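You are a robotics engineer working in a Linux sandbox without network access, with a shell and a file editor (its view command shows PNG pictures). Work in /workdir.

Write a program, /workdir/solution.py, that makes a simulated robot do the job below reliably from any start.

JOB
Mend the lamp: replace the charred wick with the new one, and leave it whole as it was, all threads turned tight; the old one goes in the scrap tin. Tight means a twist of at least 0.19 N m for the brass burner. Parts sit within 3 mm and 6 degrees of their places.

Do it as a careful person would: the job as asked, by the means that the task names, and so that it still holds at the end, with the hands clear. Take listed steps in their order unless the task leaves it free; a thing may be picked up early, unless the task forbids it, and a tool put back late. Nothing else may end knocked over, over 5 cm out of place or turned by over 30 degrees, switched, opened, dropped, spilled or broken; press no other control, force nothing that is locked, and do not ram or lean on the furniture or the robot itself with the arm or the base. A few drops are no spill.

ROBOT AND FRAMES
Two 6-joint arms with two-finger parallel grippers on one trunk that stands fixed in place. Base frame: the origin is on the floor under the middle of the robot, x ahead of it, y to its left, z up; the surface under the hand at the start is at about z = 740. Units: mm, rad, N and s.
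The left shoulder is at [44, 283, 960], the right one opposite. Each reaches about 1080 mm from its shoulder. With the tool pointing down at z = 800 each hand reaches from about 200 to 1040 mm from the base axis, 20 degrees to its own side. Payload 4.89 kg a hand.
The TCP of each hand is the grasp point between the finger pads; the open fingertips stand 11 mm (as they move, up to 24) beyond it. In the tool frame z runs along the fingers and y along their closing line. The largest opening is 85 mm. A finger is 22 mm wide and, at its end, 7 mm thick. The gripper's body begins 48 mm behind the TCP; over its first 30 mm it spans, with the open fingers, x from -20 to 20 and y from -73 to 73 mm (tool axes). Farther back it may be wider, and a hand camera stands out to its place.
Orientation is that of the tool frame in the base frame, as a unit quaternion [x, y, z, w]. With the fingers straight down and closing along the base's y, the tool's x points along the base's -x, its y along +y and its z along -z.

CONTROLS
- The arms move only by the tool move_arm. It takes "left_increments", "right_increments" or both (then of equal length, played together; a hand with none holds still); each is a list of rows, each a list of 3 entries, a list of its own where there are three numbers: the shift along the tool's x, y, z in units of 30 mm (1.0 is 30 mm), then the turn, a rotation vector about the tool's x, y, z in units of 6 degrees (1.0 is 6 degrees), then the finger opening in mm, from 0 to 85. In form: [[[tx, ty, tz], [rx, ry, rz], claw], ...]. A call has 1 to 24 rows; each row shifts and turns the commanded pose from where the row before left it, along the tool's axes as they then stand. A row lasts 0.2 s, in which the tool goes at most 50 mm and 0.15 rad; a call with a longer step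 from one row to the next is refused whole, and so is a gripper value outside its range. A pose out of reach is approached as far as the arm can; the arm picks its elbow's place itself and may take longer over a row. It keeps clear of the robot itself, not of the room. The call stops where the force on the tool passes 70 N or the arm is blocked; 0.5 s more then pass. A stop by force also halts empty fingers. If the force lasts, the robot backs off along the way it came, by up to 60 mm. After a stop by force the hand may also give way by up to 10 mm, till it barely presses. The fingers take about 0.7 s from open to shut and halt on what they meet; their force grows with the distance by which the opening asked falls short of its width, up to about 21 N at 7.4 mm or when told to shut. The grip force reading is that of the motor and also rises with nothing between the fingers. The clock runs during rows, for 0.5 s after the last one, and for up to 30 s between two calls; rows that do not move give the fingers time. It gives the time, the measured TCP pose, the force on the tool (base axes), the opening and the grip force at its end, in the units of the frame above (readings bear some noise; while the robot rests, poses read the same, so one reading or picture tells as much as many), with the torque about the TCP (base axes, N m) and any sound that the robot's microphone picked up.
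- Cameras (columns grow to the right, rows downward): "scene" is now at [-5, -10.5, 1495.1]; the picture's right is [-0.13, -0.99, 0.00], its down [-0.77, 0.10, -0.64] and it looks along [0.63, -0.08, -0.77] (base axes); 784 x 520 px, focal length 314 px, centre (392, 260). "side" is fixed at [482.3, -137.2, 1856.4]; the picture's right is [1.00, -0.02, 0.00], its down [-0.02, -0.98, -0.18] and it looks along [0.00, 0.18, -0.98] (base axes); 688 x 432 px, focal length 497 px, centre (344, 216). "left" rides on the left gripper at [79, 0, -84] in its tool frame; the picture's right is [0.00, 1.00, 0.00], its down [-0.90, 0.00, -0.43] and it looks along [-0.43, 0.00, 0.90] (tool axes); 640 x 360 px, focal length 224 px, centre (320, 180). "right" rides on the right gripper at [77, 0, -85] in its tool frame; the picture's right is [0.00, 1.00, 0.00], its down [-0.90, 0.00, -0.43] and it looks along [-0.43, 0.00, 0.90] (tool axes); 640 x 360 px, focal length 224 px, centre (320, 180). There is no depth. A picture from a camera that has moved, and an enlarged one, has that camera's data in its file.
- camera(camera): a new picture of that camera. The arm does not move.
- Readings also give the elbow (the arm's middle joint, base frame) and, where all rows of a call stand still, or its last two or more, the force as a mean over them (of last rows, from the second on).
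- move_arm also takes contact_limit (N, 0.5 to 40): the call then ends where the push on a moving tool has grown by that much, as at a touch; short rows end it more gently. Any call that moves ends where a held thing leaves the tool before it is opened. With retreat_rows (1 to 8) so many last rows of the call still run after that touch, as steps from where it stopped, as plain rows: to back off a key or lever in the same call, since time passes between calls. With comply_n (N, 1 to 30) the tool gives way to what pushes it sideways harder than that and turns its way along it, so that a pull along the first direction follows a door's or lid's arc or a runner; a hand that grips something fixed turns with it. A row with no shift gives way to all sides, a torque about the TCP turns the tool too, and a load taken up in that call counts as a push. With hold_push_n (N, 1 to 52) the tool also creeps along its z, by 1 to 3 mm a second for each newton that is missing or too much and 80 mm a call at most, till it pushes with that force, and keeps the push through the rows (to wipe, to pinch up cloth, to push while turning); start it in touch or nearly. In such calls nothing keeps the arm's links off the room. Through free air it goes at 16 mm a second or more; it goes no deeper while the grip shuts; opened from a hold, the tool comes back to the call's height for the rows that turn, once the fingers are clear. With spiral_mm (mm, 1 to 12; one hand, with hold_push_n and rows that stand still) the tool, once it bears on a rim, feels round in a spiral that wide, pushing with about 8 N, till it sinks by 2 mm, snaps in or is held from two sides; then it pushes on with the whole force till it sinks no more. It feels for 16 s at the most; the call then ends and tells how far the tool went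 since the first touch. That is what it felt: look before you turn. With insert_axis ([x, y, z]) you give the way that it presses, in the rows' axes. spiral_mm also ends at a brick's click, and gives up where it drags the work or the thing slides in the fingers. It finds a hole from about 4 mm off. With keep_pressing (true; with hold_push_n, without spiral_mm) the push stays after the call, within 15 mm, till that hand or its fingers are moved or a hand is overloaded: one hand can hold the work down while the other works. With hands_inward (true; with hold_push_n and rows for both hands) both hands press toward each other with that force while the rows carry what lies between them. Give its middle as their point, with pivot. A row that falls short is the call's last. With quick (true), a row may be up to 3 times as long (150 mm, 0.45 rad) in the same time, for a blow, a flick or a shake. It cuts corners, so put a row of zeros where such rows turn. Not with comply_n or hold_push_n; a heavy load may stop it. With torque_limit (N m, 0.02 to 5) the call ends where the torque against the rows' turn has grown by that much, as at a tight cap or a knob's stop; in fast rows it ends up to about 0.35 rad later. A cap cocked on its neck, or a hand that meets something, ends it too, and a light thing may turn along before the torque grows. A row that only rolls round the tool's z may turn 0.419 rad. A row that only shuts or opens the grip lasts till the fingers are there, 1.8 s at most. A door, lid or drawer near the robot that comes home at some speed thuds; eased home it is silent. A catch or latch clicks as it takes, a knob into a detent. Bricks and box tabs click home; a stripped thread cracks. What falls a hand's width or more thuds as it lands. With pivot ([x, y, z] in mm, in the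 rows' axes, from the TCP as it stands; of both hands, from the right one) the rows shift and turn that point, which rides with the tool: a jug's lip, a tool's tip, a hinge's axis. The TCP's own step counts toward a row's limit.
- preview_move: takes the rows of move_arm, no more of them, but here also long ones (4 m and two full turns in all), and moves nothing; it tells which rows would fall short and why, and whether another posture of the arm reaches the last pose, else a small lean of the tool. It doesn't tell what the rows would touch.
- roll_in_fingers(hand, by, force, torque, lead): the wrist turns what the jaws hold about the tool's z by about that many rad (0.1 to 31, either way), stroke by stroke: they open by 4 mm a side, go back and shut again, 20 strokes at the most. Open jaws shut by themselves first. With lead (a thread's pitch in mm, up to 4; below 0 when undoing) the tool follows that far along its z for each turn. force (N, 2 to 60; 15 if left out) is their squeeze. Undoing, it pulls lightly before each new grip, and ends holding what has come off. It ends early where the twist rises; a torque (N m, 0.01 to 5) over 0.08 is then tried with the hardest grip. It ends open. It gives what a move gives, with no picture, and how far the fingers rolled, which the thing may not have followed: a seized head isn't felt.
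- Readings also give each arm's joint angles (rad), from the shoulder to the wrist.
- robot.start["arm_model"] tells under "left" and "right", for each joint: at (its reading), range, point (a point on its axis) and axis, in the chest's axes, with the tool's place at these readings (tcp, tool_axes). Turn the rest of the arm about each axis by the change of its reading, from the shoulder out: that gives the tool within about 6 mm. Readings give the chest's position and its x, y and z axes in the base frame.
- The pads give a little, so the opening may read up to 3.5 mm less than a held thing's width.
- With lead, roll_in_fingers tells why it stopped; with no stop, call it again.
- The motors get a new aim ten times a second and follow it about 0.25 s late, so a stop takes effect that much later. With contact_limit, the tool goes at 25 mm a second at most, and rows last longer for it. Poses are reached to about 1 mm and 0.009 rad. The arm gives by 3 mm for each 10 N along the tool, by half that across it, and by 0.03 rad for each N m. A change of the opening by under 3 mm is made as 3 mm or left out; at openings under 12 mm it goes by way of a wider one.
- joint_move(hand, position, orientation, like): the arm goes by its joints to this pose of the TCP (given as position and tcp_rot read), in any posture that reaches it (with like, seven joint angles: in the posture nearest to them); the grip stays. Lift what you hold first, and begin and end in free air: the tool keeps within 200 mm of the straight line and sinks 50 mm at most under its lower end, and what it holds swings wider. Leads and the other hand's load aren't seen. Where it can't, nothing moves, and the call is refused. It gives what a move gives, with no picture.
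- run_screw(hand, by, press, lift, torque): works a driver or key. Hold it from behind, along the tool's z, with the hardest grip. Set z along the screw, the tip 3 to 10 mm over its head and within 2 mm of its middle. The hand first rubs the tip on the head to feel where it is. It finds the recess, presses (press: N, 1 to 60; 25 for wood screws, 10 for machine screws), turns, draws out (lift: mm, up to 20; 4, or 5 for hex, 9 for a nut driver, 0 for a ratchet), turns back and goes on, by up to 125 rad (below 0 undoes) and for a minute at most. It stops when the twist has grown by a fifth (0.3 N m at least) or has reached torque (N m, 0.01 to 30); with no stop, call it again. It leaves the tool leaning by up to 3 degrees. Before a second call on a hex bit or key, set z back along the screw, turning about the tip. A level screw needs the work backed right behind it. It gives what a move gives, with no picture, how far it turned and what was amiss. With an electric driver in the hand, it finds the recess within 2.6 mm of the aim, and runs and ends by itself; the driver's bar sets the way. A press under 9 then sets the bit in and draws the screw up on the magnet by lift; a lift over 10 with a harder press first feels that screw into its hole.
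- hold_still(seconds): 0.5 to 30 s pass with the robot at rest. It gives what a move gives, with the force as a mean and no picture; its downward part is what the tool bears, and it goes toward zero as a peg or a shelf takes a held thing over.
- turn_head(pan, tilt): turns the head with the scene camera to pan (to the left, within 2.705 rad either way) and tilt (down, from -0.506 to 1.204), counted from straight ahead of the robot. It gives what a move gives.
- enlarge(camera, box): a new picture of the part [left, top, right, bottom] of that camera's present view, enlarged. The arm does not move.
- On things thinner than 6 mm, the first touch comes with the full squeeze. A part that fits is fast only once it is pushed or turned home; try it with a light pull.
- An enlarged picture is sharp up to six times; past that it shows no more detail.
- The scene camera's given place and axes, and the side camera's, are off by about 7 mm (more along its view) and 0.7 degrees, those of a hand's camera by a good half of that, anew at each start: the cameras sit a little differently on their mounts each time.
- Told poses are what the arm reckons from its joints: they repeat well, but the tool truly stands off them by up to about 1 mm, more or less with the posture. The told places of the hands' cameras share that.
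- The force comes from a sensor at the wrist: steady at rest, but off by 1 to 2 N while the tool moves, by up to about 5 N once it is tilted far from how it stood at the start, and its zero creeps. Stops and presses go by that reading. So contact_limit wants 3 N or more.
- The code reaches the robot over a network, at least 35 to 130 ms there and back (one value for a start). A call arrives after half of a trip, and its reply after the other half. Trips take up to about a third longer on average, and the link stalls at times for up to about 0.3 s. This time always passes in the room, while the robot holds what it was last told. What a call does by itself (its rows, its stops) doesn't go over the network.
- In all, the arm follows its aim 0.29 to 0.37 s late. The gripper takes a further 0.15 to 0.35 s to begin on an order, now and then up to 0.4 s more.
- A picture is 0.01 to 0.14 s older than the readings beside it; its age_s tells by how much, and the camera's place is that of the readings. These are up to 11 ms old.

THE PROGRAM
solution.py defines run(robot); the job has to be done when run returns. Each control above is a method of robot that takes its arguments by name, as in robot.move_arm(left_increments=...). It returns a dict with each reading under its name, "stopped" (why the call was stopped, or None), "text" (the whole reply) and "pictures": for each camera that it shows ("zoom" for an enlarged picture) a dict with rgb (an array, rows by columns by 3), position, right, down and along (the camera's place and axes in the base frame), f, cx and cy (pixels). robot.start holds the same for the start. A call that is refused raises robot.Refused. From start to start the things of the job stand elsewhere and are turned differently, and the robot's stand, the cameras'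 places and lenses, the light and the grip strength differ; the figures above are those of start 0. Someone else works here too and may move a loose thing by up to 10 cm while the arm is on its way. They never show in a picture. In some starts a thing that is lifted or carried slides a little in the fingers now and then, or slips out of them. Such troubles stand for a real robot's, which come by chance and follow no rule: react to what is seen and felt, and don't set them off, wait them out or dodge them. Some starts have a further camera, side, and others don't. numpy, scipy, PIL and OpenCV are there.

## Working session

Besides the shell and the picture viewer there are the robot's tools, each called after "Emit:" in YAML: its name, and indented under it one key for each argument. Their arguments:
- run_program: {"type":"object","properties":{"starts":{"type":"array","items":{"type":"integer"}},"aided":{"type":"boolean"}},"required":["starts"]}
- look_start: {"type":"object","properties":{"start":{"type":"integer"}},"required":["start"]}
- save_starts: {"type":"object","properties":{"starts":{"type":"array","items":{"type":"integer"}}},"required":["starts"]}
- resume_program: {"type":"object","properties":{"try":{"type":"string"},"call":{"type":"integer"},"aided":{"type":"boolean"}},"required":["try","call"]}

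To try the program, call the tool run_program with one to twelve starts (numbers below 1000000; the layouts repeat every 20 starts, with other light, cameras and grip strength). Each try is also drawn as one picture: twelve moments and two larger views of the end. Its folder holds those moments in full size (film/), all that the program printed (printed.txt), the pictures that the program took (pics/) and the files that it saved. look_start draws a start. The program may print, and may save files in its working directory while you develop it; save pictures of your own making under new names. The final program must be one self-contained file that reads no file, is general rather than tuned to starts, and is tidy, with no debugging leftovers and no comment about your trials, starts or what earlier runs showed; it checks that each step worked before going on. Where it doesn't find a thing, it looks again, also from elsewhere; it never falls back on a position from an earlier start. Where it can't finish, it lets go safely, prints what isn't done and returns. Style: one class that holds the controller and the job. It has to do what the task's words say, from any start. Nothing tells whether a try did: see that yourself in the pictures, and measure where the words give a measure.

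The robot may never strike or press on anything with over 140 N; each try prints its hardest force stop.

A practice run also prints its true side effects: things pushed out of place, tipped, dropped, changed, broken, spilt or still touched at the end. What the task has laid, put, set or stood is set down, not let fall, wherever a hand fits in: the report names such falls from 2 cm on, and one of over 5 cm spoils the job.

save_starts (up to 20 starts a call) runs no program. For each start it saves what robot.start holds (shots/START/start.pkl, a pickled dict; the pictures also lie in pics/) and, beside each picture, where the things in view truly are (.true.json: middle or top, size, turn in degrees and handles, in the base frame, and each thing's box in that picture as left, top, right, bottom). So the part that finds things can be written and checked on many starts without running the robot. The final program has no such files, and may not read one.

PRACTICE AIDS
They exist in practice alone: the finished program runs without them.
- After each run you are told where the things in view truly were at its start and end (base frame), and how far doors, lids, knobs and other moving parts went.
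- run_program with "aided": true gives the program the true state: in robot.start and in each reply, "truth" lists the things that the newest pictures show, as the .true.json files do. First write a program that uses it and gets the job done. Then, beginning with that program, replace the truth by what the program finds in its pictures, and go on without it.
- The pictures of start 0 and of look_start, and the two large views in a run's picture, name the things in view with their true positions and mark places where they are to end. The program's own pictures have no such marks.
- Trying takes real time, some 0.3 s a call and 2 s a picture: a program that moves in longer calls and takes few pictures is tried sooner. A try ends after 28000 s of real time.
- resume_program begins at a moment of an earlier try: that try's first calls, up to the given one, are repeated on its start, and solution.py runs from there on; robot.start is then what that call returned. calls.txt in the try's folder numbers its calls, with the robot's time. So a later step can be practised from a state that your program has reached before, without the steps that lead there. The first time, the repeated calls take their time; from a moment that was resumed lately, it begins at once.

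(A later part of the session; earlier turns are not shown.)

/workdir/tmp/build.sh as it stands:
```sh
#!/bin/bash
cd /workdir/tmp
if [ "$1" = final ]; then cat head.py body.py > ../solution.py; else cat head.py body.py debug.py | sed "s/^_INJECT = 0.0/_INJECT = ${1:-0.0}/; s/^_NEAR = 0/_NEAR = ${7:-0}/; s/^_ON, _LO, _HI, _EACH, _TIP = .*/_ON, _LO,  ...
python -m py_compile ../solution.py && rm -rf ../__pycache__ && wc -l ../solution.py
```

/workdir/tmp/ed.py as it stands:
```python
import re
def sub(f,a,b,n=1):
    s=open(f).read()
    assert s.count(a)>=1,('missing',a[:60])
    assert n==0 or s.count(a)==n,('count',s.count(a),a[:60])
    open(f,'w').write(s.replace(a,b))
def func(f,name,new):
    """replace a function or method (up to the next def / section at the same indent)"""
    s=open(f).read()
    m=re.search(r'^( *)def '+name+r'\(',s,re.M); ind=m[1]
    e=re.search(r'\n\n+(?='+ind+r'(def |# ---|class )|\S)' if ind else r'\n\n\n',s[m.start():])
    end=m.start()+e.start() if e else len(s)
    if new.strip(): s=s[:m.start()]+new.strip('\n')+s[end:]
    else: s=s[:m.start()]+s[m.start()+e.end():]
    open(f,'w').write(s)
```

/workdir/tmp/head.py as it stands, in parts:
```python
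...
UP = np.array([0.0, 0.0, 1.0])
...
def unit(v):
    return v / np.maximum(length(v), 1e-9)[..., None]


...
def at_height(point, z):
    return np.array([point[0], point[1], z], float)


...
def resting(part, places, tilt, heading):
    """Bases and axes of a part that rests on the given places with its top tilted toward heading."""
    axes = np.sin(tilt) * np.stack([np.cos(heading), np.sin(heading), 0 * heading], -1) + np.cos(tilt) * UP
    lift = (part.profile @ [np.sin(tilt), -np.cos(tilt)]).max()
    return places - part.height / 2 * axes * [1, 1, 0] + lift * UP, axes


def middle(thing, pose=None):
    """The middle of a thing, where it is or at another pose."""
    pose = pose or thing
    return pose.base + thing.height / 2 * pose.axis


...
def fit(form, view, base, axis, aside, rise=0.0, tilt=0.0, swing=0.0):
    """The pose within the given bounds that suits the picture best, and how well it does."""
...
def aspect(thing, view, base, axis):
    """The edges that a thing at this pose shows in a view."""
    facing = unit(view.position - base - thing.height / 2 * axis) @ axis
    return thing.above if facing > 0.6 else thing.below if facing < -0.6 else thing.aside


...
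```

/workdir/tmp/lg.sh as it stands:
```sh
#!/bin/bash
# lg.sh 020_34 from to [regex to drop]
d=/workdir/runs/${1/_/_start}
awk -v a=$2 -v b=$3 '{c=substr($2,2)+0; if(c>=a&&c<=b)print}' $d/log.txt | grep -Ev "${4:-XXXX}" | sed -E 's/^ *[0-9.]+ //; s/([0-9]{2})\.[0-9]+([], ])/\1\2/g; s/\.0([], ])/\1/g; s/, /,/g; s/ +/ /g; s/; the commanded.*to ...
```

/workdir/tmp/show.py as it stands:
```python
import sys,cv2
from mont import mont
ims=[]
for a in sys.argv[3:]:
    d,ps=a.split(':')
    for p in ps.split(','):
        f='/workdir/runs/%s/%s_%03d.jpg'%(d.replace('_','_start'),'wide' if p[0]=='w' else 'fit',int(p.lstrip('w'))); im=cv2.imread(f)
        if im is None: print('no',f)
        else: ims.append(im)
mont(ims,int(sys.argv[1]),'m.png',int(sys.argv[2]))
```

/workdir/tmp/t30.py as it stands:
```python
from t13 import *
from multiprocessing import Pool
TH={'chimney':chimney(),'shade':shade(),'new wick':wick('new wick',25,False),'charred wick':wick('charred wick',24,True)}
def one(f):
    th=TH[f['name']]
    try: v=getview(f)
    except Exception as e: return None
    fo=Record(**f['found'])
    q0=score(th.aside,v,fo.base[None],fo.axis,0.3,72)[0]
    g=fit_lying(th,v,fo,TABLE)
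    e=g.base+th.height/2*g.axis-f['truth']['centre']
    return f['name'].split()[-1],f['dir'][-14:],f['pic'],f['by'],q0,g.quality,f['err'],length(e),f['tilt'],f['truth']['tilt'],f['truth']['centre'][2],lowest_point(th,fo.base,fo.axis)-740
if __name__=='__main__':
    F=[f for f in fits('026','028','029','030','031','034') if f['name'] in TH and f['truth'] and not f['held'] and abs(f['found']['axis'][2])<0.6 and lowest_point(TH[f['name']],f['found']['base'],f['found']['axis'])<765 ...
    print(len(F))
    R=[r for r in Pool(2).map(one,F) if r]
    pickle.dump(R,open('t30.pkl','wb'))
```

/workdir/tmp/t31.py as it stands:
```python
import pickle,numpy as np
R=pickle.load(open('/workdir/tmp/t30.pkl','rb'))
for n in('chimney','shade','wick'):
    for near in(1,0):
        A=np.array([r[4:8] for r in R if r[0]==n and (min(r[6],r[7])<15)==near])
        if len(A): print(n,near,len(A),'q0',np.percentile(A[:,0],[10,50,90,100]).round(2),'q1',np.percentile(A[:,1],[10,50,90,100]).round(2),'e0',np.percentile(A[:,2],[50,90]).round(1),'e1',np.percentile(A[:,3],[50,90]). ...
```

Emit:
run_program:
  starts: [142,61,67,68,69,70,71,72,73,74]
  aided: true

```text
start 142: the program ran to its end; ended at 524 s after 290 calls; force stops 0; side effects: none; picture: runs/035_start142/film.png
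truly, at the start (base frame, mm): oil lamp font middle [685.0, 79.0, 797.0], turned -36.0 degrees; wick middle [484.0, 110.0, 755.0], turned 130.0 degrees; glass chimney middle [685.0, 79.0, 896.0], turned -36.0 degrees; milk glass shade middle [685.0, 79.0, 890.0], turned -36.0 degrees; brass burner middle [685.0, 79.0, 842.0], turned -36.0 degrees; scrap tin top [853.0, -109.0, 744.0], turned -22.0 degrees; lamp leaflet middle [718.0, 377.0, 873.0], turned -45.0 degrees
truly, at the end (base frame, mm): oil lamp font middle [686.0, 79.0, 797.0], turned -35.0 degrees; wick middle [686.0, 80.0, 842.0], turned 129.0 degrees; glass chimney middle [686.0, 79.0, 896.0], turned -101.0 degrees; milk glass shade middle [686.0, 79.0, 891.0], turned -33.0 degrees; brass burner middle [686.0, 79.0, 843.0], turned 57.0 degrees; charred wick middle [847.0, -113.0, 756.0], turned -45.0 degrees; scrap tin top [853.0, -109.0, 744.0], turned -22.0 degrees; lamp leaflet middle [718.0, 377.0, 873.0], turned -45.0 degrees; scrap tin middle [853.0, -109.0, 751.0], turned -22.0 degrees; tree leaflet middle [1022.0, 76.0, 873.0], turned 135.0 degrees
Setback: the chimney slipped out of the fingers.
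Setback: the charred wick slipped out of the fingers.
The lamp is mended.
real 784 s, cpu 53 s, robot 524 s, pics 99, calls 290

start 61: the program ran to its end; ended at 670 s after 307 calls; force stops 0; side effects: ol chimney broken; picture: runs/035_start61/film.png
truly, at the start (base frame, mm): oil lamp font middle [754.0, 270.0, 797.0], turned -81.0 degrees; wick middle [866.0, 409.0, 755.0], turned 35.0 degrees; glass chimney middle [754.0, 270.0, 896.0], turned -81.0 degrees; milk glass shade middle [754.0, 270.0, 890.0], turned -81.0 degrees; brass burner middle [754.0, 270.0, 842.0], turned -81.0 degrees; scrap tin top [727.0, 39.0, 744.0], turned 169.0 degrees; scrap tin middle [727.0, 39.0, 751.0], turned 169.0 degrees
truly, at the end (base frame, mm): oil lamp font middle [754.0, 270.0, 797.0], turned -81.0 degrees; wick middle [866.0, 409.0, 755.0], turned 35.0 degrees; glass chimney middle [1797.0, 7526.0, -59940.0], turned -136.0 degrees; milk glass shade middle [624.0, 194.0, 792.0], turned -78.0 degrees; brass burner middle [754.0, 270.0, 842.0], turned -81.0 degrees; charred wick middle [754.0, 270.0, 842.0], turned -81.0 degrees; scrap tin top [727.0, 39.0, 744.0], turned 169.0 degrees; brass stem middle [645.0, -380.0, 762.0], turned -90.0 degrees; ruby bead middle [645.0, -447.0, 754.0], turned -90.0 degrees; scrolled arm middle [783.0, -407.0, 781.0], turned 0.0 degrees; scrolled arm middle [783.0, -449.0, 781.0], turned 0.0 degrees; scrolled arm middle [783.0, -491.0, 781.0], turned 0.0 degrees; brass hub middle [645.0, -535.0, 754.0], turned -90.0 degrees
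Setback: the shade slipped out of the fingers.
Setback: the chimney slipped out of the fingers.
Setback: there is nothing under the chimney.
Setback: cannot find the chimney.
Stopped: cannot find the chimney. Not done: the new wick is not fitted; the burner is not fitted; the chimney is not fitted; the shade is not fitted; the charred wick is not in the tin.
real 1247 s, cpu 265 s, robot 670 s, pics 173, calls 307

start 67: the program ran to its end; ended at 827 s after 434 calls; force stops 0; side effects: ol chimney broken; picture: runs/035_start67/film.png
truly, at the start (base frame, mm): oil lamp font middle [828.0, 86.0, 797.0], turned -40.0 degrees; wick middle [656.0, -28.0, 755.0], turned 109.0 degrees; glass chimney middle [828.0, 86.0, 896.0], turned -40.0 degrees; milk glass shade middle [828.0, 86.0, 890.0], turned -40.0 degrees; brass burner middle [828.0, 86.0, 842.0], turned -40.0 degrees; scrap tin top [877.0, -103.0, 744.0], turned -138.0 degrees; lamp leaflet middle [930.0, 306.0, 873.0], turned -45.0 degrees; scrap tin middle [877.0, -103.0, 751.0], turned -138.0 degrees
truly, at the end (base frame, mm): oil lamp font middle [828.0, 86.0, 797.0], turned -41.0 degrees; wick middle [828.0, 87.0, 842.0], turned 110.0 degrees; glass chimney middle [-3543.0, 5955.0, -59989.0], turned 108.0 degrees; milk glass shade middle [553.0, 119.0, 792.0], turned -40.0 degrees; brass burner middle [828.0, 86.0, 843.0], turned 58.0 degrees; charred wick middle [873.0, -103.0, 759.0], turned -39.0 degrees; scrap tin top [877.0, -103.0, 744.0], turned -138.0 degrees; scrap tin middle [877.0, -103.0, 751.0], turned -138.0 degrees; lamp leaflet middle [930.0, 306.0, 873.0], turned -45.0 degrees
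Setback: the burner slipped out of the fingers.
Setback: the chimney slipped out of the fingers.
Setback: cannot find the chimney.
Setback: cannot find the chimney.
Stopped: cannot find the chimney. Not done: the chimney is not fitted; the shade is not fitted.
real 1537 s, cpu 356 s, robot 827 s, pics 239, calls 434

start 68: the program ran to its end; ended at 533 s after 297 calls; force stops 0; side effects: none; picture: runs/035_start68/film.png
truly, at the start (base frame, mm): oil lamp font middle [617.0, 83.0, 797.0], turned -78.0 degrees; wick middle [671.0, 252.0, 755.0], turned -3.0 degrees; glass chimney middle [617.0, 83.0, 896.0], turned -78.0 degrees; milk glass shade middle [617.0, 83.0, 890.0], turned -78.0 degrees; brass burner middle [617.0, 83.0, 842.0], turned -78.0 degrees; scrap tin top [632.0, -183.0, 744.0], turned -61.0 degrees; scrap tin middle [632.0, -183.0, 751.0], turned -61.0 degrees; brass stem middle [545.0, -430.0, 762.0], turned -90.0 degrees; lamp leaflet middle [924.0, 309.0, 873.0], turned -90.0 degrees; scrolled arm middle [683.0, -457.0, 781.0], turned 0.0 degrees
truly, at the end (base frame, mm): oil lamp font middle [617.0, 84.0, 797.0], turned -78.0 degrees; wick middle [618.0, 84.0, 842.0], turned -3.0 degrees; glass chimney middle [618.0, 84.0, 896.0], turned -78.0 degrees; milk glass shade middle [618.0, 84.0, 891.0], turned -75.0 degrees; brass burner middle [617.0, 84.0, 843.0], turned -70.0 degrees; charred wick middle [633.0, -183.0, 759.0], turned -70.0 degrees; scrap tin top [632.0, -183.0, 744.0], turned -61.0 degrees; brass stem middle [545.0, -430.0, 762.0], turned -90.0 degrees; ruby bead middle [545.0, -497.0, 754.0], turned -90.0 degrees; scrap tin middle [632.0, -183.0, 751.0], turned -61.0 degrees; brass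 hub middle [545.0, -585.0, 754.0], turned -90.0 degrees
Setback: the charred wick slipped out of the fingers.
Setback: the shade slipped out of the fingers.
Setback: the shade slipped out of the fingers.
Setback: the shade slipped out of the fingers.
The lamp is mended.
real 832 s, cpu 60 s, robot 533 s, pics 100, calls 297

start 69: the program ran to its end; ended at 427 s after 242 calls; force stops 0; side effects: none; picture: runs/035_start69/film.png
truly, at the start (base frame, mm): oil lamp font middle [764.0, 244.0, 797.0], turned -69.0 degrees; wick middle [628.0, 380.0, 755.0], turned 3.0 degrees; glass chimney middle [764.0, 244.0, 896.0], turned -69.0 degrees; milk glass shade middle [764.0, 244.0, 890.0], turned -69.0 degrees; brass burner middle [764.0, 244.0, 842.0], turned -69.0 degrees; scrap tin top [686.0, -160.0, 744.0], turned -57.0 degrees
truly, at the end (base frame, mm): oil lamp font middle [764.0, 244.0, 797.0], turned -69.0 degrees; wick middle [764.0, 244.0, 842.0], turned 2.0 degrees; glass chimney middle [764.0, 244.0, 896.0], turned -69.0 degrees; milk glass shade middle [764.0, 244.0, 891.0], turned -72.0 degrees; brass burner middle [764.0, 244.0, 843.0], turned 18.0 degrees; charred wick middle [685.0, -161.0, 759.0], turned -66.0 degrees; scrap tin top [686.0, -160.0, 744.0], turned -57.0 degrees; lamp leaflet middle [1027.0, 366.0, 873.0], turned -90.0 degrees
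Setback: the charred wick slipped out of the fingers.
The lamp is mended.
real 686 s, cpu 28 s, robot 427 s, pics 77, calls 242

start 70: the program ran to its end; ended at 446 s after 238 calls; force stops 0; side effects: ol shade broken; picture: runs/035_start70/film.png
truly, at the start (base frame, mm): oil lamp font middle [715.0, 189.0, 797.0], turned -70.0 degrees; wick middle [689.0, 61.0, 755.0], turned -179.0 degrees; glass chimney middle [715.0, 189.0, 896.0], turned -70.0 degrees; milk glass shade middle [715.0, 189.0, 890.0], turned -70.0 degrees; brass burner middle [715.0, 189.0, 842.0], turned -70.0 degrees; scrap tin top [753.0, -177.0, 744.0], turned -81.0 degrees; scrap tin middle [753.0, -177.0, 751.0], turned -81.0 degrees
truly, at the end (base frame, mm): oil lamp font middle [715.0, 189.0, 797.0], turned -70.0 degrees; wick middle [689.0, 61.0, 755.0], turned -179.0 degrees; glass chimney middle [716.0, 188.0, 896.0], turned -72.0 degrees; milk glass shade middle [2795.0, 7444.0, -59974.0], turned -106.0 degrees; brass burner middle [715.0, 189.0, 842.0], turned -70.0 degrees; charred wick middle [715.0, 189.0, 842.0], turned -70.0 degrees; scrap tin top [753.0, -177.0, 744.0], turned -81.0 degrees; lamp leaflet middle [974.0, 259.0, 873.0], turned -90.0 degrees; brass stem middle [595.0, -480.0, 762.0], turned -90.0 degrees; ruby bead middle [595.0, -547.0, 754.0], turned -90.0 degrees
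Setback: the shade slipped out of the fingers.
Setback: cannot find the shade.
Setback: cannot find the shade.
Stopped: cannot find the shade. Not done: the new wick is not fitted; the burner is not fitted; the chimney is not fitted; the shade is not fitted; the charred wick is not in the tin.
real 902 s, cpu 311 s, robot 446 s, pics 180, calls 238

start 71: the program ran to its end; ended at 456 s after 258 calls; force stops 0; side effects: none; picture: runs/035_start71/film.png
truly, at the start (base frame, mm): oil lamp font middle [644.0, 59.0, 797.0], turned -127.0 degrees; wick middle [651.0, 282.0, 755.0], turned -124.0 degrees; glass chimney middle [644.0, 59.0, 896.0], turned -127.0 degrees; milk glass shade middle [644.0, 59.0, 890.0], turned -127.0 degrees; brass burner middle [644.0, 59.0, 842.0], turned -127.0 degrees; scrap tin top [626.0, -322.0, 744.0], turned -102.0 degrees; scrap tin middle [626.0, -322.0, 751.0], turned -102.0 degrees
truly, at the end (base frame, mm): oil lamp font middle [642.0, 59.0, 797.0], turned -129.0 degrees; wick middle [642.0, 59.0, 842.0], turned -126.0 degrees; glass chimney middle [642.0, 58.0, 896.0], turned -124.0 degrees; milk glass shade middle [642.0, 58.0, 891.0], turned -129.0 degrees; brass burner middle [642.0, 59.0, 843.0], turned -28.0 degrees; charred wick middle [627.0, -320.0, 759.0], turned -126.0 degrees; scrap tin top [626.0, -322.0, 744.0], turned -102.0 degrees; lamp leaflet middle [964.0, 212.0, 873.0], turned -90.0 degrees; brass stem middle [595.0, -530.0, 762.0], turned -90.0 degrees
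Setback: the shade slipped out of the fingers.
Setback: the burner slipped out of the fingers.
The lamp is mended.
real 690 s, cpu 47 s, robot 456 s, pics 83, calls 258

start 72: the program ran to its end; ended at 408 s after 180 calls; force stops 0; side effects: ol shade broken; picture: runs/035_start72/film.png
truly, at the start (base frame, mm): oil lamp font middle [752.0, 157.0, 797.0], turned -105.0 degrees; wick middle [670.0, 278.0, 755.0], turned 105.0 degrees; glass chimney middle [752.0, 157.0, 896.0], turned -105.0 degrees; milk glass shade middle [752.0, 157.0, 890.0], turned -105.0 degrees; brass burner middle [752.0, 157.0, 842.0], turned -105.0 degrees; scrap tin top [752.0, -188.0, 744.0], turned -66.0 degrees; scrap tin middle [752.0, -188.0, 751.0], turned -66.0 degrees; brass stem middle [645.0, -430.0, 762.0], turned -90.0 degrees
truly, at the end (base frame, mm): oil lamp font middle [752.0, 157.0, 797.0], turned -105.0 degrees; wick middle [670.0, 278.0, 755.0], turned 105.0 degrees; glass chimney middle [752.0, 157.0, 896.0], turned -105.0 degrees; milk glass shade middle [2806.0, 7463.0, -59964.0], turned -138.0 degrees; brass burner middle [752.0, 157.0, 842.0], turned -105.0 degrees; scrap tin top [752.0, -188.0, 744.0], turned -66.0 degrees; scrap tin middle [752.0, -188.0, 751.0], turned -66.0 degrees; tree leaflet middle [1026.0, -119.0, 873.0], turned 90.0 degrees
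Setback: the shade slipped out of the fingers.
Setback: cannot find the shade.
Setback: cannot find the shade.
Stopped: cannot find the shade. Not done: the new wick is not fitted; the burner is not fitted; the chimney is not fitted; the shade is not fitted; the charred wick is not in the tin.
real 834 s, cpu 292 s, robot 408 s, pics 133, calls 180

start 73: the program ran to its end; ended at 506 s after 303 calls; force stops 0; side effects: none; picture: runs/035_start73/film.png
truly, at the start (base frame, mm): oil lamp font middle [718.0, 61.0, 797.0], turned -77.0 degrees; wick middle [779.0, -126.0, 755.0], turned -150.0 degrees; glass chimney middle [718.0, 61.0, 896.0], turned -77.0 degrees; milk glass shade middle [718.0, 61.0, 890.0], turned -77.0 degrees; brass burner middle [718.0, 61.0, 842.0], turned -77.0 degrees; scrap tin top [816.0, -299.0, 744.0], turned -77.0 degrees
truly, at the end (base frame, mm): oil lamp font middle [719.0, 61.0, 797.0], turned -77.0 degrees; wick middle [720.0, 61.0, 842.0], turned -153.0 degrees; glass chimney middle [719.0, 61.0, 896.0], turned -68.0 degrees; milk glass shade middle [719.0, 60.0, 891.0], turned -76.0 degrees; brass burner middle [719.0, 61.0, 843.0], turned 49.0 degrees; charred wick middle [815.0, -300.0, 756.0], turned -89.0 degrees; scrap tin top [816.0, -299.0, 744.0], turned -77.0 degrees; lamp leaflet middle [1024.0, 209.0, 873.0], turned -90.0 degrees
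Setback: the charred wick slipped out of the fingers.
Setback: the new wick is not where it was.
Setback: the chimney slipped out of the fingers.
The lamp is mended.
real 785 s, cpu 50 s, robot 506 s, pics 107, calls 303

start 74: the program ran to its end; ended at 477 s after 285 calls; force stops 0; side effects: none; picture: runs/035_start74/film.png
truly, at the start (base frame, mm): oil lamp font middle [625.0, 197.0, 797.0], turned -90.0 degrees; wick middle [718.0, 273.0, 755.0], turned 143.0 degrees; glass chimney middle [625.0, 197.0, 896.0], turned -90.0 degrees; milk glass shade middle [625.0, 197.0, 890.0], turned -90.0 degrees; brass burner middle [625.0, 197.0, 842.0], turned -90.0 degrees; scrap tin top [728.0, -105.0, 744.0], turned -118.0 degrees
truly, at the end (base frame, mm): oil lamp font middle [624.0, 197.0, 797.0], turned -90.0 degrees; wick middle [625.0, 197.0, 842.0], turned 147.0 degrees; glass chimney middle [625.0, 197.0, 896.0], turned -90.0 degrees; milk glass shade middle [626.0, 196.0, 891.0], turned -105.0 degrees; brass burner middle [624.0, 197.0, 843.0], turned 4.0 degrees; charred wick middle [728.0, -104.0, 759.0], turned -89.0 degrees; scrap tin top [728.0, -105.0, 744.0], turned -118.0 degrees; brass stem middle [595.0, -430.0, 762.0], turned -90.0 degrees; ruby bead middle [595.0, -497.0, 754.0], turned -90.0 degrees; lamp leaflet middle [974.0, 309.0, 873.0], turned -90.0 degrees
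Setback: the charred wick slipped out of the fingers.
Setback: the new wick slipped out of the fingers.
Setback: the shade slipped out of the fingers.
The lamp is mended.
real 760 s, cpu 45 s, robot 477 s, pics 96, calls 285
```

```bash
cd /workdir/tmp; ./lg.sh 035_61 68 100 "grip|STOP touch|= None|search" | head -40; for s in 67 70 72; do grep -B3 -A3 INJECT ../runs/035_start$s/log.txt | tail -7 | cut -c1-170; done
```

```text
c68 > lower [776,512,740] [0,0,1]
c69 INJECT chimney
c69 SOUND heard: thud
c69 RAISE the chimney slipped out of the fingers
c69 > recover chimney
c70 > locate chimney
c76 fit chimney confirm p34 [8,6,0.15] q 0.73 c [782,520,765] d [-0.1,0.1,1.9] tilt 98 ERR [0.05,-0.72,-0.98] ttilt 98
c76 FOUND chimney [782,520,765] axis [-0.43,0.89,-0.16] truth [782,521,766] 98 stack 2
c78 fit tin sight p35 [15] q 0.76 c [725,37,751] d [0,0,0] tilt 0 ERR [-1.5,-1.5,0] ttilt 0
c80 fit new wick sight p36 [15] q 0.71 c [865,409,755] d [-0.47,0.05,0] tilt 0 ERR [-0.43,0.13,0] ttilt 0
c82 fit shade sight p37 [15] q 0.9 c [624,191,792] d [0.32,-0.18,0] tilt 0 ERR [-0.13,-0.26,0.5] ttilt 0
c84 fit burner sight p38 [15] q 0.87 c [753,269,842] d [0.4,-1,0] tilt 0 ERR [-0.48,-0.7,0.5] ttilt 0
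c84 > bring chimney set_aside
c84 < plan chimney [[776,512,740],[0,0,1]] = ['left',-1.12,-0.92]
c84 > pick chimney left -1.12 -0.92
c87 fit chimney sight p39 [15,6,0.15] q 0.6 c [781,520,765] d [-0.81,0.07,-0.31] tilt 98 ERR [-0.7,-0.47,-0.41] ttilt 98
c89 fit chimney sight p40 [8,6,0.15] q 0.46 c [782,520,764] d [1.9,0.7,-1.7] tilt 97 ERR [0.2,-0.2,-1.3] ttilt 98
c91 fit chimney sight p41 [8,6,0.15] q 0.41 c [892,308,769] d [115,-208,6.2] tilt 99 ERR [110,-212,3.1] ttilt 98
c92 > lower [776,512,740] [0,0,1]
c93 > check_load
c94 fit chimney check_load p42 [10,10,0.2] q 0.23 c [777,523,841] d [1.6,22,-7.2] tilt 8.96 ERR [-26,39,-243] ttilt 7
c95 fit chimney check_load p43 [10,10,0.2] q 0.26 c [781,526,825] d [11,26,-7.9] tilt 11 ERR [-22,42,-259] ttilt 7
c96 fit chimney check_load p44 [10,10,0.2] q 0.25 c [778,527,811] d [-0.4,27,-6.8] tilt 10 ERR [-25,43,-273] ttilt 7
c98 RAISE there is nothing under the chimney
c98 > recover chimney
c100 fit tin sight p45 [15] q 0.83 c [725,40,751] d [0,2.5,0] tilt 0 ERR [-1.5,1,0] ttilt 0
 381.7 c208    fit chimney sight p66 [8] q 0.77 c [680.1, 87.5, 805.0] d [0.09, 0.13, 0.0] tilt 0.0 ERR [0.06, 0.48, 0.0] ttilt 0
 384.2 c209   < grip 0 = 36.4
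 384.2 c210    fit chimney sight p67 [8] q 0.77 c [680.5, 87.2, 805.0] d [0.45, -0.27, 0.0] tilt 0.0 ERR [0.5, 1.2, 0.0] ttilt 0
 388.3 c212    INJECT chimney
 390.1 c212    SOUND heard: crash, thud
 390.1 c212   RAISE the chimney slipped out of the fingers
 390.1 c212 > recover chimney
  43.4 c30   < grip 0 = 53.2
  43.4 c31    fit shade sight p16 [8] q 0.45 c [715.6, 187.9, 890.5] d [0.1, -0.65, 0.0] tilt 0.0 ERR [-0.44, -0.06, 0.5] ttilt 0
  47.0 c32 > lower [608.0, 336.0, 740.0] [0.0, 0.0, 1.0]
  47.0 c33    INJECT shade
  48.9 c33    SOUND heard: thud
  48.9 c33   RAISE the shade slipped out of the fingers
  48.9 c33 > recover shade
  43.9 c30   < grip 0 = 52.0
  43.9 c31    fit shade sight p16 [8] q 0.46 c [751.8, 155.5, 890.5] d [0.05, -0.63, 0.0] tilt 0.0 ERR [0.82, -0.48, -0.5] ttilt 0
  47.6 c32 > lower [800.0, 400.0, 740.0] [0.0, 0.0, 1.0]
  47.6 c33    INJECT shade
  49.8 c33    SOUND heard: thud
  49.8 c33   RAISE the shade slipped out of the fingers
  49.8 c33 > recover shade
```

```bash
cd /workdir/runs; for d in 0{1,2,3}*_start*; do [ -f $d/log.txt ] || continue; awk -v d=$d '/INJECT/{inj=1} /> pick/{pk=$0; ph="pick"} /> lower/{ph="lower"} /STOP/{st=$0} /RAISE.*slipped/{ if(!inj){ n=split(st,a,/[][]/); print d, $2, $5,$6, ph, substr(st,index(st,"STOP")+5,28), a[2] }; inj=0}' $d/log.txt; done | cut -c1-150
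```

```text
017_start1 c208 shade slipped pick row 6 (left hand): the held  654.8, 429.7, 905.6
018_start8 c227 chimney slipped pick row 6 (left hand): the held  515.1, 231.9, 918.6
021_start104 c84 burner slipped pick row 7 (left hand): the held  804.5, 83.2, 926.3
021_start111 c84 burner slipped pick row 7 (left hand): the held  643.8, 58.9, 926.8
022_start37 c47 shade slipped pick row 5 (left hand): the held  797.4, 239.6, 994.6
025_start37 c131 burner slipped pick row 7 (left hand): the held  797.3, 240.8, 936.6
027_start112 c49 chimney slipped pick row 7 (left hand): the held  751.2, 156.8, 1017.0
027_start119 c32 shade slipped pick row 5 (right hand): the held 705.2, -60.3, 993.7
028_start21 c228 chimney slipped pick row 7 (left hand): the held  614.6, 198.6, 921.3
028_start24 c187 burner slipped pick row 9 (left hand): the held  649.0, 320.0, 872.5
031_start35 c224 shade slipped pick row 7 (left hand): the held  657.1, 472.3, 922.6
031_start36 c49 chimney slipped pick row 6 (right hand): the held 765.1, -74.9, 1006.4
032_start133 c216 shade slipped pick row 11 (left hand): the held 799.6, 223.3, 964.7
033_start140 c145 burner slipped pick row 8 (right hand): the held 650.2, 87.4, 867.5
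033_start142 c219 shade slipped pick row 6 (right hand): the held 439.7, 265.2, 909.4
033_start145 c87 burner slipped lower row 11 (left hand): the held 743.3, 95.9, 822.5
035_start68 c226 shade slipped pick row 8 (left hand): the held  535.5, -39.4, 925.0
035_start68 c264 shade slipped pick row 8 (left hand): the held  541.4, -43.9, 928.8
```

```bash
cd /workdir/tmp; python - <<'E'
from ed import *
func('head.py','fit_lying','''
def fit_lying(thing, view, found, ground):
    """Fit a fallen thing again, lying on the ground, since one view tells its distance and slant poorly."""
    tilt = min(thing.tilts[thing.tilts > 1.5], key=lambda tilt: abs(np.cos(tilt) - found.axis[2]))
    base, axis = resting(thing, ground * UP, tilt, np.arctan2(found.axis[1], found.axis[0]))
    centre = middle(thing, found)
    ray = unit(centre - view.position)
    place = centre + ray * (base + thing.height / 2 * axis - centre)[2] / min(ray[2], -0.5)
    return fit(thing.aside, view, base + at_height(place, 0), axis, 12, 1.5, 0.02, 0.2)
''')
E
python t30.py; python t31.py; ./build.sh 0.35 "" 20 220 1 0 0; python show.py 3 500 035_61:39,40,41
```

```text
213
chimney 1 62 q0 [0.21 0.4  0.58 0.63] q1 [0.21 0.49 0.59 0.63] e0 [ 8.1 19.5] e1 [2.1 8.9] dq [-0.12 -0.03  0.    0.21]
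chimney 0 48 q0 [0.11 0.27 0.36 0.4 ] q1 [0.13 0.19 0.29 0.36] e0 [ 94.  470.7] e1 [ 97.  508.4] dq [-0.21 -0.15 -0.03  0.03]
shade 1 5 q0 [0.51 0.66 0.71 0.73] q1 [0.56 0.66 0.71 0.73] e0 [1.9 2.7] e1 [1.8 2.5] dq [-0.   -0.   -0.    0.05]
shade 0 50 q0 [0.14 0.23 0.37 0.45] q1 [0.11 0.18 0.28 0.35] e0 [61284.2 61344.3] e1 [61283.8 61329.7] dq [-0.31 -0.17 -0.03  0.01]
wick 1 46 q0 [0.48 0.59 0.74 0.8 ] q1 [0.45 0.59 0.74 0.8 ] e0 [1.6 2.7] e1 [1.5 3.6] dq [-0.16 -0.   -0.    0.01]
wick 0 2 q0 [0.29 0.3  0.3  0.3 ] q1 [0.28 0.28 0.28 0.28] e0 [230.9 232.5] e1 [224.5 227.3] dq [-0.03 -0.03 -0.02 -0.01]
1554 ../solution.py
```

View /workdir/tmp/m.png

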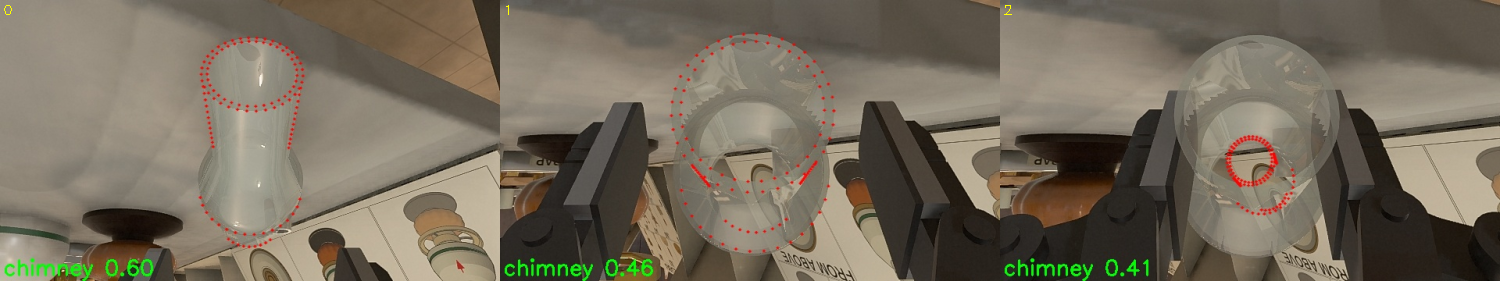

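```bash
cd /workdir/tmp; python - <<'E'
from ed import *
sub('head.py','''    place = centre + ray * (base + thing.height / 2 * axis - centre)[2] / min(ray[2], -0.5)
    return fit(thing.aside, view, base + at_height(place, 0), axis, 12, 1.5, 0.02, 0.2)''','''    base = base + at_height(centre + ray * (base + thing.height / 2 * axis - centre)[2] / min(ray[2], -0.5), 0)
    return fit(aspect(thing, view, base, axis), view, base, axis, 12, 1.5, 0.02, 0.2)''')
E
python t30.py; python t31.py; ./build.sh 0.35 "" 20 220 1 0 0
```

```text
213
chimney 1 61 q0 [0.21 0.41 0.58 0.63] q1 [0.22 0.51 0.6  0.66] e0 [ 8.1 19.6] e1 [1.9 8.8] dq [-0.12 -0.03  0.    0.22]
chimney 0 49 q0 [0.11 0.27 0.36 0.4 ] q1 [0.12 0.19 0.29 0.36] e0 [ 92.6 468.1] e1 [ 96.8 513.3] dq [-0.21 -0.15 -0.04  0.04]
shade 1 5 q0 [0.51 0.66 0.71 0.73] q1 [0.56 0.66 0.71 0.73] e0 [1.9 2.7] e1 [1.8 2.5] dq [-0.   -0.   -0.    0.05]
shade 0 50 q0 [0.14 0.23 0.37 0.45] q1 [0.11 0.19 0.28 0.35] e0 [61284.2 61344.3] e1 [61283.8 61331.3] dq [-0.31 -0.12 -0.03  0.01]
wick 1 46 q0 [0.48 0.59 0.74 0.8 ] q1 [0.42 0.59 0.74 0.8 ] e0 [1.6 2.7] e1 [1.6 3.8] dq [-0.18 -0.04 -0.    0.01]
wick 0 2 q0 [0.29 0.3  0.3  0.3 ] q1 [0.18 0.18 0.19 0.19] e0 [230.9 232.5] e1 [232.7 232.7] dq [-0.12 -0.12 -0.12 -0.12]
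1554 ../solution.py
```

Emit:
run_program:
  starts: [61,75,76,77,79,80]
  aided: true

```text
start 61: the program ran to its end; ended at 463 s after 270 calls; force stops 0; side effects: none; picture: runs/036_start61/film.png
truly, at the start (base frame, mm): oil lamp font middle [754.0, 270.0, 797.0], turned -81.0 degrees; wick middle [866.0, 409.0, 755.0], turned 35.0 degrees; glass chimney middle [754.0, 270.0, 896.0], turned -81.0 degrees; milk glass shade middle [754.0, 270.0, 890.0], turned -81.0 degrees; brass burner middle [754.0, 270.0, 842.0], turned -81.0 degrees; scrap tin top [727.0, 39.0, 744.0], turned 169.0 degrees; scrap tin middle [727.0, 39.0, 751.0], turned 169.0 degrees
truly, at the end (base frame, mm): oil lamp font middle [753.0, 270.0, 797.0], turned -82.0 degrees; wick middle [753.0, 270.0, 842.0], turned 51.0 degrees; glass chimney middle [752.0, 270.0, 896.0], turned -67.0 degrees; milk glass shade middle [754.0, 270.0, 891.0], turned -77.0 degrees; brass burner middle [753.0, 270.0, 843.0], turned 12.0 degrees; charred wick middle [723.0, 40.0, 759.0], turned -32.0 degrees; scrap tin top [727.0, 39.0, 744.0], turned 169.0 degrees; lamp leaflet middle [1024.0, 359.0, 873.0], turned -90.0 degrees; scrap tin middle [727.0, 39.0, 751.0], turned 169.0 degrees
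Setback: the shade slipped out of the fingers.
Setback: the chimney slipped out of the fingers.
Setback: the charred wick slipped out of the fingers.
The lamp is mended.
real 790 s, cpu 39 s, robot 463 s, pics 93, calls 270

start 75: the program ran to its end; ended at 498 s after 291 calls; force stops 0; side effects: none; picture: runs/036_start75/film.png
truly, at the start (base frame, mm): oil lamp font middle [761.0, 141.0, 797.0], turned -74.0 degrees; wick middle [642.0, 265.0, 755.0], turned -102.0 degrees; glass chimney middle [761.0, 141.0, 896.0], turned -74.0 degrees; milk glass shade middle [761.0, 141.0, 890.0], turned -74.0 degrees; brass burner middle [761.0, 141.0, 842.0], turned -74.0 degrees; scrap tin top [679.0, -197.0, 744.0], turned -116.0 degrees; scrap tin middle [679.0, -197.0, 751.0], turned -116.0 degrees; brass stem middle [595.0, -380.0, 762.0], turned -90.0 degrees
truly, at the end (base frame, mm): oil lamp font middle [761.0, 141.0, 797.0], turned -74.0 degrees; wick middle [762.0, 142.0, 842.0], turned -134.0 degrees; glass chimney middle [762.0, 142.0, 896.0], turned -73.0 degrees; milk glass shade middle [762.0, 141.0, 891.0], turned -77.0 degrees; brass burner middle [761.0, 141.0, 843.0], turned 20.0 degrees; charred wick middle [677.0, -194.0, 759.0], turned -68.0 degrees; scrap tin top [679.0, -197.0, 744.0], turned -116.0 degrees; lamp leaflet middle [974.0, 359.0, 873.0], turned -90.0 degrees; tree leaflet middle [976.0, -69.0, 873.0], turned 90.0 degrees; brass stem middle [595.0, -380.0, 762.0], turned -90.0 degrees; ruby bead middle [595.0, -447.0, 754.0], turned -90.0 degrees; brass hub middle [595.0, -535.0, 754.0], turned -90.0 degrees
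Setback: the shade slipped out of the fingers.
Setback: the charred wick slipped out of the fingers.
Setback: the new wick is not where it was.
The lamp is mended.
real 851 s, cpu 34 s, robot 498 s, pics 101, calls 291

start 76: the program ran to its end; ended at 561 s after 328 calls; force stops 0; side effects: none; picture: runs/036_start76/film.png
truly, at the start (base frame, mm): oil lamp font middle [765.0, -78.0, 797.0], turned -39.0 degrees; wick middle [708.0, 194.0, 755.0], turned -130.0 degrees; glass chimney middle [765.0, -78.0, 896.0], turned -39.0 degrees; milk glass shade middle [765.0, -78.0, 890.0], turned -39.0 degrees; brass burner middle [765.0, -78.0, 842.0], turned -39.0 degrees; scrap tin top [711.0, -249.0, 744.0], turned -85.0 degrees; scrap tin middle [711.0, -249.0, 751.0], turned -85.0 degrees; brass stem middle [645.0, -530.0, 762.0], turned -90.0 degrees
truly, at the end (base frame, mm): oil lamp font middle [765.0, -78.0, 797.0], turned -40.0 degrees; wick middle [765.0, -78.0, 842.0], turned -129.0 degrees; glass chimney middle [766.0, -77.0, 896.0], turned -34.0 degrees; milk glass shade middle [766.0, -77.0, 891.0], turned -43.0 degrees; brass burner middle [765.0, -78.0, 843.0], turned -104.0 degrees; charred wick middle [708.0, -248.0, 759.0], turned -19.0 degrees; scrap tin top [711.0, -249.0, 744.0], turned -85.0 degrees; scrap tin middle [711.0, -249.0, 751.0], turned -85.0 degrees; tree leaflet middle [1026.0, -219.0, 873.0], turned 90.0 degrees
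Setback: the burner slipped out of the fingers.
Setback: the charred wick slipped out of the fingers.
Setback: the new wick slipped out of the fingers.
The lamp is mended.
real 964 s, cpu 43 s, robot 561 s, pics 111, calls 328

start 77: the program ran to its end; ended at 486 s after 270 calls; force stops 0; side effects: none; picture: runs/036_start77/film.png
truly, at the start (base frame, mm): oil lamp font middle [797.0, 239.0, 797.0], turned -79.0 degrees; wick middle [720.0, 344.0, 755.0], turned -41.0 degrees; glass chimney middle [797.0, 239.0, 896.0], turned -79.0 degrees; milk glass shade middle [797.0, 239.0, 890.0], turned -79.0 degrees; brass burner middle [797.0, 239.0, 842.0], turned -79.0 degrees; scrap tin top [807.0, -150.0, 744.0], turned -102.0 degrees
truly, at the end (base frame, mm): oil lamp font middle [797.0, 239.0, 797.0], turned -78.0 degrees; wick middle [798.0, 239.0, 842.0], turned -41.0 degrees; glass chimney middle [797.0, 239.0, 896.0], turned -74.0 degrees; milk glass shade middle [797.0, 240.0, 891.0], turned -78.0 degrees; brass burner middle [797.0, 239.0, 843.0], turned 49.0 degrees; charred wick middle [804.0, -149.0, 759.0], turned -141.0 degrees; scrap tin top [807.0, -150.0, 744.0], turned -102.0 degrees; lamp leaflet middle [1016.0, 315.0, 873.0], turned -90.0 degrees
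Setback: the charred wick slipped out of the fingers.
Setback: the burner slipped out of the fingers.
The lamp is mended.
real 811 s, cpu 40 s, robot 486 s, pics 90, calls 270

start 79: the program ran to its end; ended at 602 s after 329 calls; force stops 0; side effects: none; picture: runs/036_start79/film.png
truly, at the start (base frame, mm): oil lamp font middle [705.0, -60.0, 797.0], turned -107.0 degrees; wick middle [624.0, 234.0, 755.0], turned -95.0 degrees; glass chimney middle [705.0, -60.0, 896.0], turned -107.0 degrees; milk glass shade middle [705.0, -60.0, 890.0], turned -107.0 degrees; brass burner middle [705.0, -60.0, 842.0], turned -107.0 degrees; scrap tin top [657.0, -275.0, 744.0], turned -84.0 degrees; scrap tin middle [657.0, -275.0, 751.0], turned -84.0 degrees; brass stem middle [595.0, -480.0, 762.0], turned -90.0 degrees; scrolled arm middle [733.0, -507.0, 781.0], turned 0.0 degrees; scrolled arm middle [733.0, -549.0, 781.0], turned 0.0 degrees; ruby bead middle [595.0, -547.0, 754.0], turned -90.0 degrees; scrolled arm middle [733.0, -591.0, 781.0], turned 0.0 degrees; slotted rail middle [727.0, -570.0, 757.0], turned -90.0 degrees; scrolled arm middle [733.0, -633.0, 781.0], turned 0.0 degrees; brass hub middle [595.0, -635.0, 754.0], turned -90.0 degrees
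truly, at the end (base frame, mm): oil lamp font middle [705.0, -60.0, 797.0], turned -107.0 degrees; wick middle [705.0, -60.0, 842.0], turned -97.0 degrees; glass chimney middle [705.0, -60.0, 896.0], turned -111.0 degrees; milk glass shade middle [705.0, -61.0, 891.0], turned -107.0 degrees; brass burner middle [705.0, -60.0, 843.0], turned 15.0 degrees; charred wick middle [656.0, -276.0, 759.0], turned -110.0 degrees; scrap tin top [657.0, -275.0, 744.0], turned -84.0 degrees; tree leaflet middle [976.0, -169.0, 873.0], turned 90.0 degrees; scrap tin middle [657.0, -275.0, 751.0], turned -84.0 degrees
Setback: the chimney slipped out of the fingers.
Setback: the burner slipped out of the fingers.
Setback: the charred wick slipped out of the fingers.
The lamp is mended.
real 1029 s, cpu 104 s, robot 602 s, pics 130, calls 329

start 80: the program ran to its end; ended at 553 s after 215 calls; force stops 0; side effects: ol chimney broken; picture: runs/036_start80/film.png
truly, at the start (base frame, mm): oil lamp font middle [538.0, -63.0, 797.0], turned -9.0 degrees; wick middle [459.0, 134.0, 755.0], turned -170.0 degrees; glass chimney middle [538.0, -63.0, 896.0], turned -9.0 degrees; milk glass shade middle [538.0, -63.0, 890.0], turned -9.0 degrees; brass burner middle [538.0, -63.0, 842.0], turned -9.0 degrees; scrap tin top [676.0, -242.0, 744.0], turned -119.0 degrees; scrap tin middle [676.0, -242.0, 751.0], turned -119.0 degrees; brass stem middle [495.0, -530.0, 762.0], turned -90.0 degrees; scrolled arm middle [633.0, -557.0, 781.0], turned 0.0 degrees; scrolled arm middle [633.0, -599.0, 781.0], turned 0.0 degrees; ruby bead middle [495.0, -597.0, 754.0], turned -90.0 degrees
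truly, at the end (base frame, mm): oil lamp font middle [538.0, -63.0, 797.0], turned -9.0 degrees; wick middle [459.0, 134.0, 755.0], turned -170.0 degrees; glass chimney middle [1595.0, 7366.0, -60009.0], turned 111.0 degrees; milk glass shade middle [520.0, -377.0, 792.0], turned -12.0 degrees; brass burner middle [538.0, -63.0, 842.0], turned -9.0 degrees; charred wick middle [538.0, -63.0, 842.0], turned -9.0 degrees; scrap tin top [676.0, -242.0, 744.0], turned -119.0 degrees
Setback: the shade slipped out of the fingers.
Setback: the chimney slipped out of the fingers.
Setback: cannot find the chimney.
Setback: cannot find the chimney.
Stopped: cannot find the chimney. Not done: the new wick is not fitted; the burner is not fitted; the chimney is not fitted; the shade is not fitted; the charred wick is not in the tin.
real 989 s, cpu 361 s, robot 553 s, pics 146, calls 215
```

```bash
cd /workdir/tmp; grep -A4 "INJECT chim" ../runs/036_start80/log.txt | cut -c1-150; grep "fit chimney" ../runs/036_start80/log.txt | sed -n 4,8p | cut -c1-200; ./build.sh final; awk 'length>120' ../solution.py | cut -c1-60; grep -niE "debug|trial|start [0-9]|print\(|open\(|truth" ../solution.py
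```

```text
 115.1 c69    INJECT chimney
 117.3 c69   RAISE the chimney slipped out of the fingers
 117.3 c69 > recover chimney
 119.0 c70   < grip 60 = 60.1
 119.0 c70 > locate chimney
 112.5 c67    fit chimney sight p31 [8] q 0.66 c [538.3, -60.8, 896.0] d [0.3, 1.2, 0.0] tilt 0.0 ERR [0.3, 2.2, 0.0] ttilt 0
 121.1 c74    fit chimney search p33 [10, 10, 0.25] q 0.25 c [706.4, -23.9, 768.7] d [26.4, 7.9, 21.3] tilt 99.53 ERR [-888.6, -7389.9, 60777.7] ttilt 98
 121.1 c75    fit chimney search p34 [10, 10, 0.25] q 0.02 c [712.3, -138.6, 766.4] d [-14.4, 5.4, 13.2] tilt 97.67 ERR [-882.7, -7504.6, 60775.4] ttilt 98
 121.1 c76    fit chimney search p35 [10, 10, 0.25] q -0.01 c [709.1, -367.6, 768.1] d [31.5, -16.5, 20.5] tilt 99.38 ERR [-885.9, -7733.6, 60777.1] ttilt 98
 121.1 c77    fit chimney search p36 [10, 10, 0.25] q 0.15 c [605.4, -420.6, 822.5] d [-29.4, -5.7, 25.4] tilt 44.87 ERR [-989.6, -7786.6, 60831.5] ttilt 98
1427 ../solution.py
607:            print("The lamp is mended.")
611:            print(f"Stopped: {trouble}. Not done: {'; '.join(undone)}.")
634:                print(f"Setback: {trouble}.")
```

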